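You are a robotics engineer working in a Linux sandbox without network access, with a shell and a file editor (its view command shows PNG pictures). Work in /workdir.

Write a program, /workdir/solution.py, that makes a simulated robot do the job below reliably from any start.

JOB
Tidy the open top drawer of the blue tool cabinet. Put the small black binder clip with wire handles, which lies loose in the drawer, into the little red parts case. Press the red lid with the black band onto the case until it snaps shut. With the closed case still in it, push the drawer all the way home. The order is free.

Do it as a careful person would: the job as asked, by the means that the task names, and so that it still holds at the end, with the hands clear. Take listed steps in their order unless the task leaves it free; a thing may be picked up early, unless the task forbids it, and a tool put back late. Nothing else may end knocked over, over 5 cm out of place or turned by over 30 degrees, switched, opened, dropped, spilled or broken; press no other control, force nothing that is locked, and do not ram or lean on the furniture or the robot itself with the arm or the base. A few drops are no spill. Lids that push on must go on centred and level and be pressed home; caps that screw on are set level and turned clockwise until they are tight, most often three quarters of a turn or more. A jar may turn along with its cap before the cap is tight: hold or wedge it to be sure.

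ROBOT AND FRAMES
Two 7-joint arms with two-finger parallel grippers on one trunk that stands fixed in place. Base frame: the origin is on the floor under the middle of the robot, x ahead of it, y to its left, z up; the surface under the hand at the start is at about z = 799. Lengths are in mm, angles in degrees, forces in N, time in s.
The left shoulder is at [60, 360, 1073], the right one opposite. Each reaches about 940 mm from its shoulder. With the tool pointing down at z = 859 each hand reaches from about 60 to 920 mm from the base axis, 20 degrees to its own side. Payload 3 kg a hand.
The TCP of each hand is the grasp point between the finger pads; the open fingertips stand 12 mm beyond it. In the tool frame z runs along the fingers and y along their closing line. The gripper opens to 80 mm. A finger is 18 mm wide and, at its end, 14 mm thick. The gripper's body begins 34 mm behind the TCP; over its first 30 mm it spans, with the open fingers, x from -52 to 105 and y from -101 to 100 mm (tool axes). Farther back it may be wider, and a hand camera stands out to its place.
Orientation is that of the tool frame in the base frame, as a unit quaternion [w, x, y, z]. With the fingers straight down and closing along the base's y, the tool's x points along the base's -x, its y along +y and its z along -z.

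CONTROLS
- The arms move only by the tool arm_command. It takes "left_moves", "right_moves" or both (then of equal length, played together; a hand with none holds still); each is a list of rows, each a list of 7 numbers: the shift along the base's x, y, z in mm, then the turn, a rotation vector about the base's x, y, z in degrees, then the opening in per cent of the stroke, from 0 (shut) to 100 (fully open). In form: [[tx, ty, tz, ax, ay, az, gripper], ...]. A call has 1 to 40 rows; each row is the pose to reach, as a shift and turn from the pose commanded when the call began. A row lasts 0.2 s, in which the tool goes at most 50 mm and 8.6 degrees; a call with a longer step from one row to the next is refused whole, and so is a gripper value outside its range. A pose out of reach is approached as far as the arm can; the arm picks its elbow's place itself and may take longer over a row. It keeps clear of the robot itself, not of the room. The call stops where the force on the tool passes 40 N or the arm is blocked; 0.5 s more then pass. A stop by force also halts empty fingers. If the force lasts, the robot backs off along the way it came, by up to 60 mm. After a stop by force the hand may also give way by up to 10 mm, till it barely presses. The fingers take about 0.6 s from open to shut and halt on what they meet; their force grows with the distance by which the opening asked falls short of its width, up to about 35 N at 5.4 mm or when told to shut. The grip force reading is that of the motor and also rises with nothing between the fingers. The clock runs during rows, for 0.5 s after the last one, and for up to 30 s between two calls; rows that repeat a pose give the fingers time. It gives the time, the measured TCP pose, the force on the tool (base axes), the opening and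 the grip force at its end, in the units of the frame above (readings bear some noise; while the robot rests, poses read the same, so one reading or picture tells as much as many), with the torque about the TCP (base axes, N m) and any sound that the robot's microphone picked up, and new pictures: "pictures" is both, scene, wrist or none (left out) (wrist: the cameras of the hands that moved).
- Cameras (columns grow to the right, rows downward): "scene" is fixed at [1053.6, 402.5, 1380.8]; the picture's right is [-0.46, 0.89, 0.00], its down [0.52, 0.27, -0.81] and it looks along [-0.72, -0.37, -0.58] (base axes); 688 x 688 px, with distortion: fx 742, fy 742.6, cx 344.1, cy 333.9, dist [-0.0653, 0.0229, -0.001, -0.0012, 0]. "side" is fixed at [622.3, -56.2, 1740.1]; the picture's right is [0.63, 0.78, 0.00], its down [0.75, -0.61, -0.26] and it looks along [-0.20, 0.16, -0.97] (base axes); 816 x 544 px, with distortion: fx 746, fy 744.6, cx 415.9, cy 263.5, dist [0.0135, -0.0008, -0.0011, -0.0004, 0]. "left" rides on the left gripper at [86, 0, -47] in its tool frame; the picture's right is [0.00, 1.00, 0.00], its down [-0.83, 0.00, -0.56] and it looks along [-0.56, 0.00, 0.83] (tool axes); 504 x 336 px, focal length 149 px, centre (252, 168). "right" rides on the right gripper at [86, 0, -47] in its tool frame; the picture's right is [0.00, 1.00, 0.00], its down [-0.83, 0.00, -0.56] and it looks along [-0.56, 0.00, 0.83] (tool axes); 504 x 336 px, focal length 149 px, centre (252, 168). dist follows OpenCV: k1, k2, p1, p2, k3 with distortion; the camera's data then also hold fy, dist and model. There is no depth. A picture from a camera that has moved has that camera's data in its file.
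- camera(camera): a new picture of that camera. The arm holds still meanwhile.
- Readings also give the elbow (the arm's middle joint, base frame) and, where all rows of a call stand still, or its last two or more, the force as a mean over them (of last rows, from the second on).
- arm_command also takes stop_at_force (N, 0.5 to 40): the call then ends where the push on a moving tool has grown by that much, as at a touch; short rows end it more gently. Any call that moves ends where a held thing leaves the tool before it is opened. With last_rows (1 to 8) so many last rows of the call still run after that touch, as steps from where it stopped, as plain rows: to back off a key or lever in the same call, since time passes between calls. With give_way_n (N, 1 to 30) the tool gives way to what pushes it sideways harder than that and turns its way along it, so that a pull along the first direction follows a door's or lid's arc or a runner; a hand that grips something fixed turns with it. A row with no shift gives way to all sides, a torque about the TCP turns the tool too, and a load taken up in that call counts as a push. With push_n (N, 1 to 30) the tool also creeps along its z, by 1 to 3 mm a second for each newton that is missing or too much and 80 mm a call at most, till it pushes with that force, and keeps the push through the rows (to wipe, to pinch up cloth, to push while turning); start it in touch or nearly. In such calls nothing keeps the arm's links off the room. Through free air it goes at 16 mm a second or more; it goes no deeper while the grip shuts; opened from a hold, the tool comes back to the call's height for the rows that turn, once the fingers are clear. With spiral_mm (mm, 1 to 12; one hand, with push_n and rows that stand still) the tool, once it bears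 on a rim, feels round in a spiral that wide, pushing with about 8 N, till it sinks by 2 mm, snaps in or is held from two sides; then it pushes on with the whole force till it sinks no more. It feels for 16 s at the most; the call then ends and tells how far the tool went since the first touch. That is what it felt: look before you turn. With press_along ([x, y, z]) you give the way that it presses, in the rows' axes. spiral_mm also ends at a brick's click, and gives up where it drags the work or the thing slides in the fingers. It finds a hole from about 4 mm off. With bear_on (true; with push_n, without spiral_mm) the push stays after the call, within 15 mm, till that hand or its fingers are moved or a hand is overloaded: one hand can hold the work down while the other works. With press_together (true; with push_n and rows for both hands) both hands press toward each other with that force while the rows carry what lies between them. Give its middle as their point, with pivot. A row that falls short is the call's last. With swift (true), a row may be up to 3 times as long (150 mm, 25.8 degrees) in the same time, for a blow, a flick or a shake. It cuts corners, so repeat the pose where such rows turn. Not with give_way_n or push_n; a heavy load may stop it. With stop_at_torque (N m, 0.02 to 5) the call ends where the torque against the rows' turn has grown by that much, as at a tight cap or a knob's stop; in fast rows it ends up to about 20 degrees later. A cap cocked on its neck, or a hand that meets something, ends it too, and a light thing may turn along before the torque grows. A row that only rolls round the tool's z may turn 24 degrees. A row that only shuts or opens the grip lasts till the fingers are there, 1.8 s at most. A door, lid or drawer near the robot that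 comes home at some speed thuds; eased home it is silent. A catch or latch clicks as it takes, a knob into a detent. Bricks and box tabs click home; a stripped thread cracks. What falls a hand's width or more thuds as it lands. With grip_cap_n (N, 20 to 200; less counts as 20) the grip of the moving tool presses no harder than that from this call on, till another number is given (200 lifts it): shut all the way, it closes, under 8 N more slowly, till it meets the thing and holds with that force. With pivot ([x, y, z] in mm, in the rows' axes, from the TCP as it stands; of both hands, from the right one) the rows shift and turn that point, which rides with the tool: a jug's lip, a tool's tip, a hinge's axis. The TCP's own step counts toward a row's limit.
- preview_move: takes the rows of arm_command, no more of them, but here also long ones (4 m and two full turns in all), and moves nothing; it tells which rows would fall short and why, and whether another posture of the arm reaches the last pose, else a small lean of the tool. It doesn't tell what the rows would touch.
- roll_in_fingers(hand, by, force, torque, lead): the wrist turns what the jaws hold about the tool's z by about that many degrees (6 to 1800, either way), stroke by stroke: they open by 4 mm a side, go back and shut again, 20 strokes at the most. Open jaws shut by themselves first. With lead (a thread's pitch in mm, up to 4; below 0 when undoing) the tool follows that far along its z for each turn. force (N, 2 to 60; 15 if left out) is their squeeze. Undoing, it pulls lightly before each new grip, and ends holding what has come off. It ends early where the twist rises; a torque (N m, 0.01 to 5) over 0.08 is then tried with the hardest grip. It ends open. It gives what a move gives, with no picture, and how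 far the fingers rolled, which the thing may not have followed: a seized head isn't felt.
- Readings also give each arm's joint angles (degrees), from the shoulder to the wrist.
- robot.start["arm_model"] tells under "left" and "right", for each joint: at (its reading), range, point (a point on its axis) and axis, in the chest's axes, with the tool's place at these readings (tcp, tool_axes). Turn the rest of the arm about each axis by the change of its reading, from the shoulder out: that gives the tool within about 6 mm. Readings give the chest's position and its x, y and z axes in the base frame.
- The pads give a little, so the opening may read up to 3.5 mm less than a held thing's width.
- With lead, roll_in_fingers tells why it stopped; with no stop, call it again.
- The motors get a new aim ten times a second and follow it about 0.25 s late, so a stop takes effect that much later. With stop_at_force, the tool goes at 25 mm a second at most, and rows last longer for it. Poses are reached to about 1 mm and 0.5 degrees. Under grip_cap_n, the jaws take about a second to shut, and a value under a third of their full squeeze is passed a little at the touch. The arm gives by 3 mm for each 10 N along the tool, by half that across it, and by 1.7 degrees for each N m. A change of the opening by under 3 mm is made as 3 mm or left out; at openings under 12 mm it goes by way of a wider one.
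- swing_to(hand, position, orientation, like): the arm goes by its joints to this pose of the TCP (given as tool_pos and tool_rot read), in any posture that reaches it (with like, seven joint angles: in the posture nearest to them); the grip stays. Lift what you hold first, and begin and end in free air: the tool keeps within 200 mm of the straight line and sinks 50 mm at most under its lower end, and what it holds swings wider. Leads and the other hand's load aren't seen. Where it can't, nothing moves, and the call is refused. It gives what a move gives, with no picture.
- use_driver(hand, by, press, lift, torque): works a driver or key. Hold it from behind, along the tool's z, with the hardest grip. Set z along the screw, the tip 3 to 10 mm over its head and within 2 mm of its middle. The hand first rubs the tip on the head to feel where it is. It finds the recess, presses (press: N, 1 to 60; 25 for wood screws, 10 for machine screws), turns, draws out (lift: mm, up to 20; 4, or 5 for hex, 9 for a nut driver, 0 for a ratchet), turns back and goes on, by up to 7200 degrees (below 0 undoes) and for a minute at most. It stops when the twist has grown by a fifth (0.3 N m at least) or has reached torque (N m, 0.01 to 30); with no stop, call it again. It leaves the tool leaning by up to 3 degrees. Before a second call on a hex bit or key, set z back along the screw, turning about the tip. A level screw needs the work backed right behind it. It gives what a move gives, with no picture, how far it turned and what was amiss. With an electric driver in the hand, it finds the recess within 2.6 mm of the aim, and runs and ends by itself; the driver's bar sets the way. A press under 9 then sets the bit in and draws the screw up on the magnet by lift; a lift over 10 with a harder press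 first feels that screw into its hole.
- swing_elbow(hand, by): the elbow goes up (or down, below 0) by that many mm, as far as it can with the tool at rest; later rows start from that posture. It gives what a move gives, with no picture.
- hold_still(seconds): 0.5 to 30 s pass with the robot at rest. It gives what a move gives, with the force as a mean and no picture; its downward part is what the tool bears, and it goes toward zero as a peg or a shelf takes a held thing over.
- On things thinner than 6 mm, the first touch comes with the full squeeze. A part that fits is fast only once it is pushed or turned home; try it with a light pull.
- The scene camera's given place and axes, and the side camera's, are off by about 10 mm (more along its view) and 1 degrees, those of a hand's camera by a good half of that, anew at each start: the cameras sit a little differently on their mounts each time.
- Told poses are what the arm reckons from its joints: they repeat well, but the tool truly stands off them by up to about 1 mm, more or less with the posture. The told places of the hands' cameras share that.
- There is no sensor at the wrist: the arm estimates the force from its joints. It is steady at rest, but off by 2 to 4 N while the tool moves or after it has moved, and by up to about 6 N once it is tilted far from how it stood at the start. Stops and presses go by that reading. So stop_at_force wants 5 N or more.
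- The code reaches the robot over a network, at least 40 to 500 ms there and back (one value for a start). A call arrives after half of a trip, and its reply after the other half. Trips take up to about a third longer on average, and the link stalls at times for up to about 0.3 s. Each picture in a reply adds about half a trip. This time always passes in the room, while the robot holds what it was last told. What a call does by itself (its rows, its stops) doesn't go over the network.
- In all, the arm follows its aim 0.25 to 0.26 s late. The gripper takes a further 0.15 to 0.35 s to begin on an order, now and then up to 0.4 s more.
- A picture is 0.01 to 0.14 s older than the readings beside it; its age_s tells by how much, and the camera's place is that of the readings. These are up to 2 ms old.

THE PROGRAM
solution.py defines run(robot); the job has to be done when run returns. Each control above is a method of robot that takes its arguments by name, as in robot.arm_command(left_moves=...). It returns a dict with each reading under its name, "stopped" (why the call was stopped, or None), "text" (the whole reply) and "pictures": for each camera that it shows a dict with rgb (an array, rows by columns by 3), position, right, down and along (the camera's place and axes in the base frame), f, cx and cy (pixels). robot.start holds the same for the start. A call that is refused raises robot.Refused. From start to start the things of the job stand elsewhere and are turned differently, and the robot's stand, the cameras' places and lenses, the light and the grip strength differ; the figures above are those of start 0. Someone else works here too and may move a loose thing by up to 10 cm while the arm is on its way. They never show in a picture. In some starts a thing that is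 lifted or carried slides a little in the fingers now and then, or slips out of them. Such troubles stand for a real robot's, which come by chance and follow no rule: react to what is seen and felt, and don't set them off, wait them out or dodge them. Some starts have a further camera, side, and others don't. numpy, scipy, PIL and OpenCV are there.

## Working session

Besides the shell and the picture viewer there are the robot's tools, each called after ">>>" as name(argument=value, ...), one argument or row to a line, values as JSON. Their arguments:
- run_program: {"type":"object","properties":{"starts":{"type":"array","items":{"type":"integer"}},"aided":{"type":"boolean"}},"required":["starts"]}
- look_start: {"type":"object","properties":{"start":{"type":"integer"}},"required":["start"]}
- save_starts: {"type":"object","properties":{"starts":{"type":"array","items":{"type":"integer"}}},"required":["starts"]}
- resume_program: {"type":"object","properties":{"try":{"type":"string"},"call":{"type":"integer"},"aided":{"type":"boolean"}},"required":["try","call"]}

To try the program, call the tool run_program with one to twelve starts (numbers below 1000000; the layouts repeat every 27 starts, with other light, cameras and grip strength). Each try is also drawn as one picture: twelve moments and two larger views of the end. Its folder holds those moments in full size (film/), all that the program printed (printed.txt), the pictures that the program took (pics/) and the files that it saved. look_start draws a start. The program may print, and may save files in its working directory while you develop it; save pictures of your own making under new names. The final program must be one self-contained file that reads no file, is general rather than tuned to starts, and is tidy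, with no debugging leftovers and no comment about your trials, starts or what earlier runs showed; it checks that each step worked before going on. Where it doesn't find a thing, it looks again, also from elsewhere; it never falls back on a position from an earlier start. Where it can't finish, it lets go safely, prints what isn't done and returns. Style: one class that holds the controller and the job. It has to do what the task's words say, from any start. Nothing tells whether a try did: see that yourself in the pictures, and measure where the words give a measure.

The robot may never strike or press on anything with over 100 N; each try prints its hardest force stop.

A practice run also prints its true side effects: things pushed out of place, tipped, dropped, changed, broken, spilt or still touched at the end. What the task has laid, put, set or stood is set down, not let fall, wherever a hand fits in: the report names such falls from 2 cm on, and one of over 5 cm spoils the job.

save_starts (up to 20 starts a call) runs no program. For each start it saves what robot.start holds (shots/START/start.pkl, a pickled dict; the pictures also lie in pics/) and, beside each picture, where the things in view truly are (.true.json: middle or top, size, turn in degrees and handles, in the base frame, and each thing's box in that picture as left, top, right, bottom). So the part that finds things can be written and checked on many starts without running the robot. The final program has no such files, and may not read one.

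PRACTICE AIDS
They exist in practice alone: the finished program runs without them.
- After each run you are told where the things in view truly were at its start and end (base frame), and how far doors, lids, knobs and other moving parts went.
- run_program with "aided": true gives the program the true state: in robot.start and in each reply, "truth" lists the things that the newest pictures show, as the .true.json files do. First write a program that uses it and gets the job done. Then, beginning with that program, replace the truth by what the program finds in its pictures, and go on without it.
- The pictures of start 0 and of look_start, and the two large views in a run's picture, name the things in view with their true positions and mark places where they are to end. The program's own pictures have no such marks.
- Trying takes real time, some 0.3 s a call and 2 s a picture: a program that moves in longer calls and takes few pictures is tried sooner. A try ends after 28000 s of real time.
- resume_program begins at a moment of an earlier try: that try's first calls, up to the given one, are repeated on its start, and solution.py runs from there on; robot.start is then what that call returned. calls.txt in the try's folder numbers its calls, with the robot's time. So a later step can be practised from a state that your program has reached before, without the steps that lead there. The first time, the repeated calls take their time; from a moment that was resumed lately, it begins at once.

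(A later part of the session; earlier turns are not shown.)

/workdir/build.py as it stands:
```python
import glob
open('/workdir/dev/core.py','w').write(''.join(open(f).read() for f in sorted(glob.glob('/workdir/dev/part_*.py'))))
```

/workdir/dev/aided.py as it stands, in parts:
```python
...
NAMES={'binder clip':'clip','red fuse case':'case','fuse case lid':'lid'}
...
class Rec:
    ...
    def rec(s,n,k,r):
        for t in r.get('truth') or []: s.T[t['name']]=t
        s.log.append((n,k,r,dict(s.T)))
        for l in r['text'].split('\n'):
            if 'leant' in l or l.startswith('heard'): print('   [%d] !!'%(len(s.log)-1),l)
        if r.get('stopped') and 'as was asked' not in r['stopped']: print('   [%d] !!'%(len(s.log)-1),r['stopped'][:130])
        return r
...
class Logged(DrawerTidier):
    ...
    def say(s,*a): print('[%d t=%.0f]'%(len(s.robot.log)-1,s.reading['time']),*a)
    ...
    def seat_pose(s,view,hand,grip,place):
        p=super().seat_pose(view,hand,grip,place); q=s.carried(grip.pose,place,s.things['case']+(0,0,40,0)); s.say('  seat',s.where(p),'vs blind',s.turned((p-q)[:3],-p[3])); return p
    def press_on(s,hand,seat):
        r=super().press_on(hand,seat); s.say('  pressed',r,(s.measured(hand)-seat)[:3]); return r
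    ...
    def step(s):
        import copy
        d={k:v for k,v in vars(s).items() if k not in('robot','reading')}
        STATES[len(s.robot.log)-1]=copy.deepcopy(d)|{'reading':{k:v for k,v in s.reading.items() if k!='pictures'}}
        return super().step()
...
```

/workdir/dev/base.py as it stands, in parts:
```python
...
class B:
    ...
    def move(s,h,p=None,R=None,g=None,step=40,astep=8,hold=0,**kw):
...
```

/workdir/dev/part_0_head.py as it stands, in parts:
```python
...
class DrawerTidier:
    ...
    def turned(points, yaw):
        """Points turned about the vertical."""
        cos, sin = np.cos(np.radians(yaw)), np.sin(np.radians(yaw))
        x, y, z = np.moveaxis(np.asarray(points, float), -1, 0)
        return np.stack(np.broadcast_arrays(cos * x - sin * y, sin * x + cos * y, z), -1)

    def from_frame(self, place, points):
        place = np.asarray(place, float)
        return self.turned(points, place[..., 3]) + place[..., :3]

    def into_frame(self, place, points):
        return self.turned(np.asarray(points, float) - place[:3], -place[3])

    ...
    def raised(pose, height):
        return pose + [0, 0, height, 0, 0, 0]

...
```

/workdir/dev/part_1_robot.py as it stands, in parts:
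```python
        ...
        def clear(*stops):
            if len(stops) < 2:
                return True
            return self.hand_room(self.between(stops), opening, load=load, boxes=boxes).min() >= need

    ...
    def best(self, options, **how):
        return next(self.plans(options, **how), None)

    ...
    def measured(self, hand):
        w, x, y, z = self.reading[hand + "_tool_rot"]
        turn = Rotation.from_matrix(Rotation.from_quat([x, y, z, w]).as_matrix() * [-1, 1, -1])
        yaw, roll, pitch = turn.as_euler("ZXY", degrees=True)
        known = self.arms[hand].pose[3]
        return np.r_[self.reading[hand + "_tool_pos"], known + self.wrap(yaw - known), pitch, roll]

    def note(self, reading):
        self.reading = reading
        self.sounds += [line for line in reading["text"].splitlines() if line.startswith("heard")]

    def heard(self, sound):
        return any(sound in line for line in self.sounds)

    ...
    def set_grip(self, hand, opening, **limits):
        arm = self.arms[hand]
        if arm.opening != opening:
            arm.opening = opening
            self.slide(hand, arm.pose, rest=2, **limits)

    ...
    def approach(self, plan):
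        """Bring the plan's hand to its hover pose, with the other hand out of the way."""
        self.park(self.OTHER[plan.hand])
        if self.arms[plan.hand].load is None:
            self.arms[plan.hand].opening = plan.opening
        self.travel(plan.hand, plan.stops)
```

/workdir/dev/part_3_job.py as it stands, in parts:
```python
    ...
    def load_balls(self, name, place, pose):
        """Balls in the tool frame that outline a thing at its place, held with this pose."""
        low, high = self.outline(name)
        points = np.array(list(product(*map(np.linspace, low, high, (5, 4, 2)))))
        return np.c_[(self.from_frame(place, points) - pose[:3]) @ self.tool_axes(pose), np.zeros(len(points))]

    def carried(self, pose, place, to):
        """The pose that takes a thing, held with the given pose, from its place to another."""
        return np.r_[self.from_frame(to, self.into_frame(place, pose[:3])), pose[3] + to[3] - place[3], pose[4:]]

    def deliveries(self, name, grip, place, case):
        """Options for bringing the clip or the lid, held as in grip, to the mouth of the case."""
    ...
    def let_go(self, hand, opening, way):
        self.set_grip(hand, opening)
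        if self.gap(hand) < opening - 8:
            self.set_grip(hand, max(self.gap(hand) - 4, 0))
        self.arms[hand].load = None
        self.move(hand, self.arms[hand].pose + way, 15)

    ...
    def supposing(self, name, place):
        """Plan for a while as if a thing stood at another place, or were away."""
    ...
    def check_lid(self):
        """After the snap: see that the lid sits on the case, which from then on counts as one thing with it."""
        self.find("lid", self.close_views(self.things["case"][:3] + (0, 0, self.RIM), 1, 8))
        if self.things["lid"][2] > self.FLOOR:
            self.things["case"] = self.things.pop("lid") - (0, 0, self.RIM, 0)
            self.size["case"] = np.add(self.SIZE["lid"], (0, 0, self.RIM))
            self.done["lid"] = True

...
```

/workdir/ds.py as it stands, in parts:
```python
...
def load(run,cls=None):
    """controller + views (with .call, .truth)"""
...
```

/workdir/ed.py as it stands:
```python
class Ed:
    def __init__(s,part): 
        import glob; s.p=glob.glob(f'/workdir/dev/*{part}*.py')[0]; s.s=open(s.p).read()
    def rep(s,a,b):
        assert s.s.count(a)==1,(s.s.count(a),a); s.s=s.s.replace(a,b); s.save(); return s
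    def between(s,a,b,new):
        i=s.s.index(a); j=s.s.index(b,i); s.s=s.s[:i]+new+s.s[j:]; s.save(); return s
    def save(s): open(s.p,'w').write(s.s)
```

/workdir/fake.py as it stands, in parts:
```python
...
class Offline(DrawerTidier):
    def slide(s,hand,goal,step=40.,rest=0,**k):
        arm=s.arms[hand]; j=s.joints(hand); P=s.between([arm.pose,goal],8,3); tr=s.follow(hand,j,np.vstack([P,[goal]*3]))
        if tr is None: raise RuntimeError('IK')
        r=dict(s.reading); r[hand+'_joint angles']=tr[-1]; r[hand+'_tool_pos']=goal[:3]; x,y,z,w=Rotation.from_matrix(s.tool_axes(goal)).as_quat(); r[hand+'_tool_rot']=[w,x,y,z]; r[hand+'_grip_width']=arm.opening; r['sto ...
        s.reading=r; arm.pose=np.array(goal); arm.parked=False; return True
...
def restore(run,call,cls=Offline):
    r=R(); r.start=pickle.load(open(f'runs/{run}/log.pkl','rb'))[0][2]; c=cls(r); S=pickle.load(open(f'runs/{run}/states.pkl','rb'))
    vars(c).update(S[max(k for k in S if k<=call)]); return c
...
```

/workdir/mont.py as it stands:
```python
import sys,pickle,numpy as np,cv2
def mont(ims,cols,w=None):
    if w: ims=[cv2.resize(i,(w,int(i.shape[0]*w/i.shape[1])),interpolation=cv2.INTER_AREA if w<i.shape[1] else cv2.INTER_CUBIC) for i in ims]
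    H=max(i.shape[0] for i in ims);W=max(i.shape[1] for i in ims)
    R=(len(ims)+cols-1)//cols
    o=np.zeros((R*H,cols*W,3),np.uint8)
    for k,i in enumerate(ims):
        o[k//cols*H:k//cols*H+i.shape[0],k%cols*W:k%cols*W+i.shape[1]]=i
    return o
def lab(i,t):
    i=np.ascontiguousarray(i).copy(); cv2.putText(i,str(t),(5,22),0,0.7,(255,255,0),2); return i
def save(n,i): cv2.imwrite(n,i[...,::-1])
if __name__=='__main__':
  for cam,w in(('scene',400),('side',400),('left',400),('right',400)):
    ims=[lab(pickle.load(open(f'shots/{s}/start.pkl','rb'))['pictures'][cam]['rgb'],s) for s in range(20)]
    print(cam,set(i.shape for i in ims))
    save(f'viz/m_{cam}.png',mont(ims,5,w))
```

```bash
cd /workdir && cut -c1-150 runs/026_start61/log.txt | grep -v conf
```

```text
[0 t=189] drag clip [ 55.3 238.   44. ] left [ 21.6 188.7 853.9   0.   30.    0. ] open 80.0 by [61.8  4.3  0. ]
[6 t=207] DOUBT clip ['0.22', '0.00'] err [-1  0  3] z797 tilt 97
Setback: the clip is no longer where it was
[9 t=207] NOT FOUND clip  standing ['0.00', '0.09'] 
[20 t=239] found clip [  55.9  237.8 -144. ] standing 0.31 0.42 0.21 err [  0   0 175] z797 tilt 97
[20 t=239] drag clip [  55.9  237.8 -144. ] left [ 22.2 193.  853.9   0.   30.    0. ] open 80.0 by [61.8 -4.3  0. ]
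[24 t=256] DOUBT clip ['0.21', '0.16'] err [  0   0 175] z797 tilt 97
[26 t=258] DOUBT clip ['0.16', '0.00'] err [  0   0 175] z797 tilt 97
[45 t=298] found clip [  63.8  231.3 -152. ] standing 0.34 0.43 0.18 err [ -5   3 179] z797 tilt 97
[45 t=298] drag clip [  63.8  231.3 -152. ] right [109.2 268.9 852.9 -90.   15.    0. ] open 80.0 by [  3.2 -61.9   0. ]
[50 t=314] DOUBT clip ['0.47', '0.47'] err [ -5   3 179] z797 tilt 97
Setback: the clip is no longer where it was
[53 t=314] NOT FOUND clip  standing ['0.47', '0.11'] 
[70 t=371] found clip [ 66.6 227.2  28. ] standing 0.23 0.46 0.19 err [ 0  2 -1] z797 tilt 97
[70 t=371] drag clip [ 66.6 227.2  28. ] right [ 98.4 262.4 853.  -75.   58.    0. ] open 80.0 by [ 29.1 -54.7   0. ]
[92 t=426] found clip [  87.5  190.3 -148. ] lying 0.51 0.19 0.12 err [   1   -1 -180] z786 tilt 166
[92 t=426] pick clip left [ 80.2 203.5 816.9 -43.   30.    0. ] w 32
[110 t=460] in case True lying 0.60 0.37 0.22 [790.0, 820.0]
[110 t=460] pick lid right [ 130.6 -147.2  815.4  -90.   -10.     0. ] w 52
[123 t=492]   seat [230.7 211.2 856.5  60.5 -10.3   0. ] vs blind [-5.1  0.7  1.1]
   [132] !! heard: snap
[133 t=508]   pressed True [-0.   1.  -0.4]
[140 t=521] found lid [233.3 214.7  60.8]  0.90 err [0 1 0] z839 tilt 0
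[140 t=521] shut
   [150] !! heard: click
The job is done.
```

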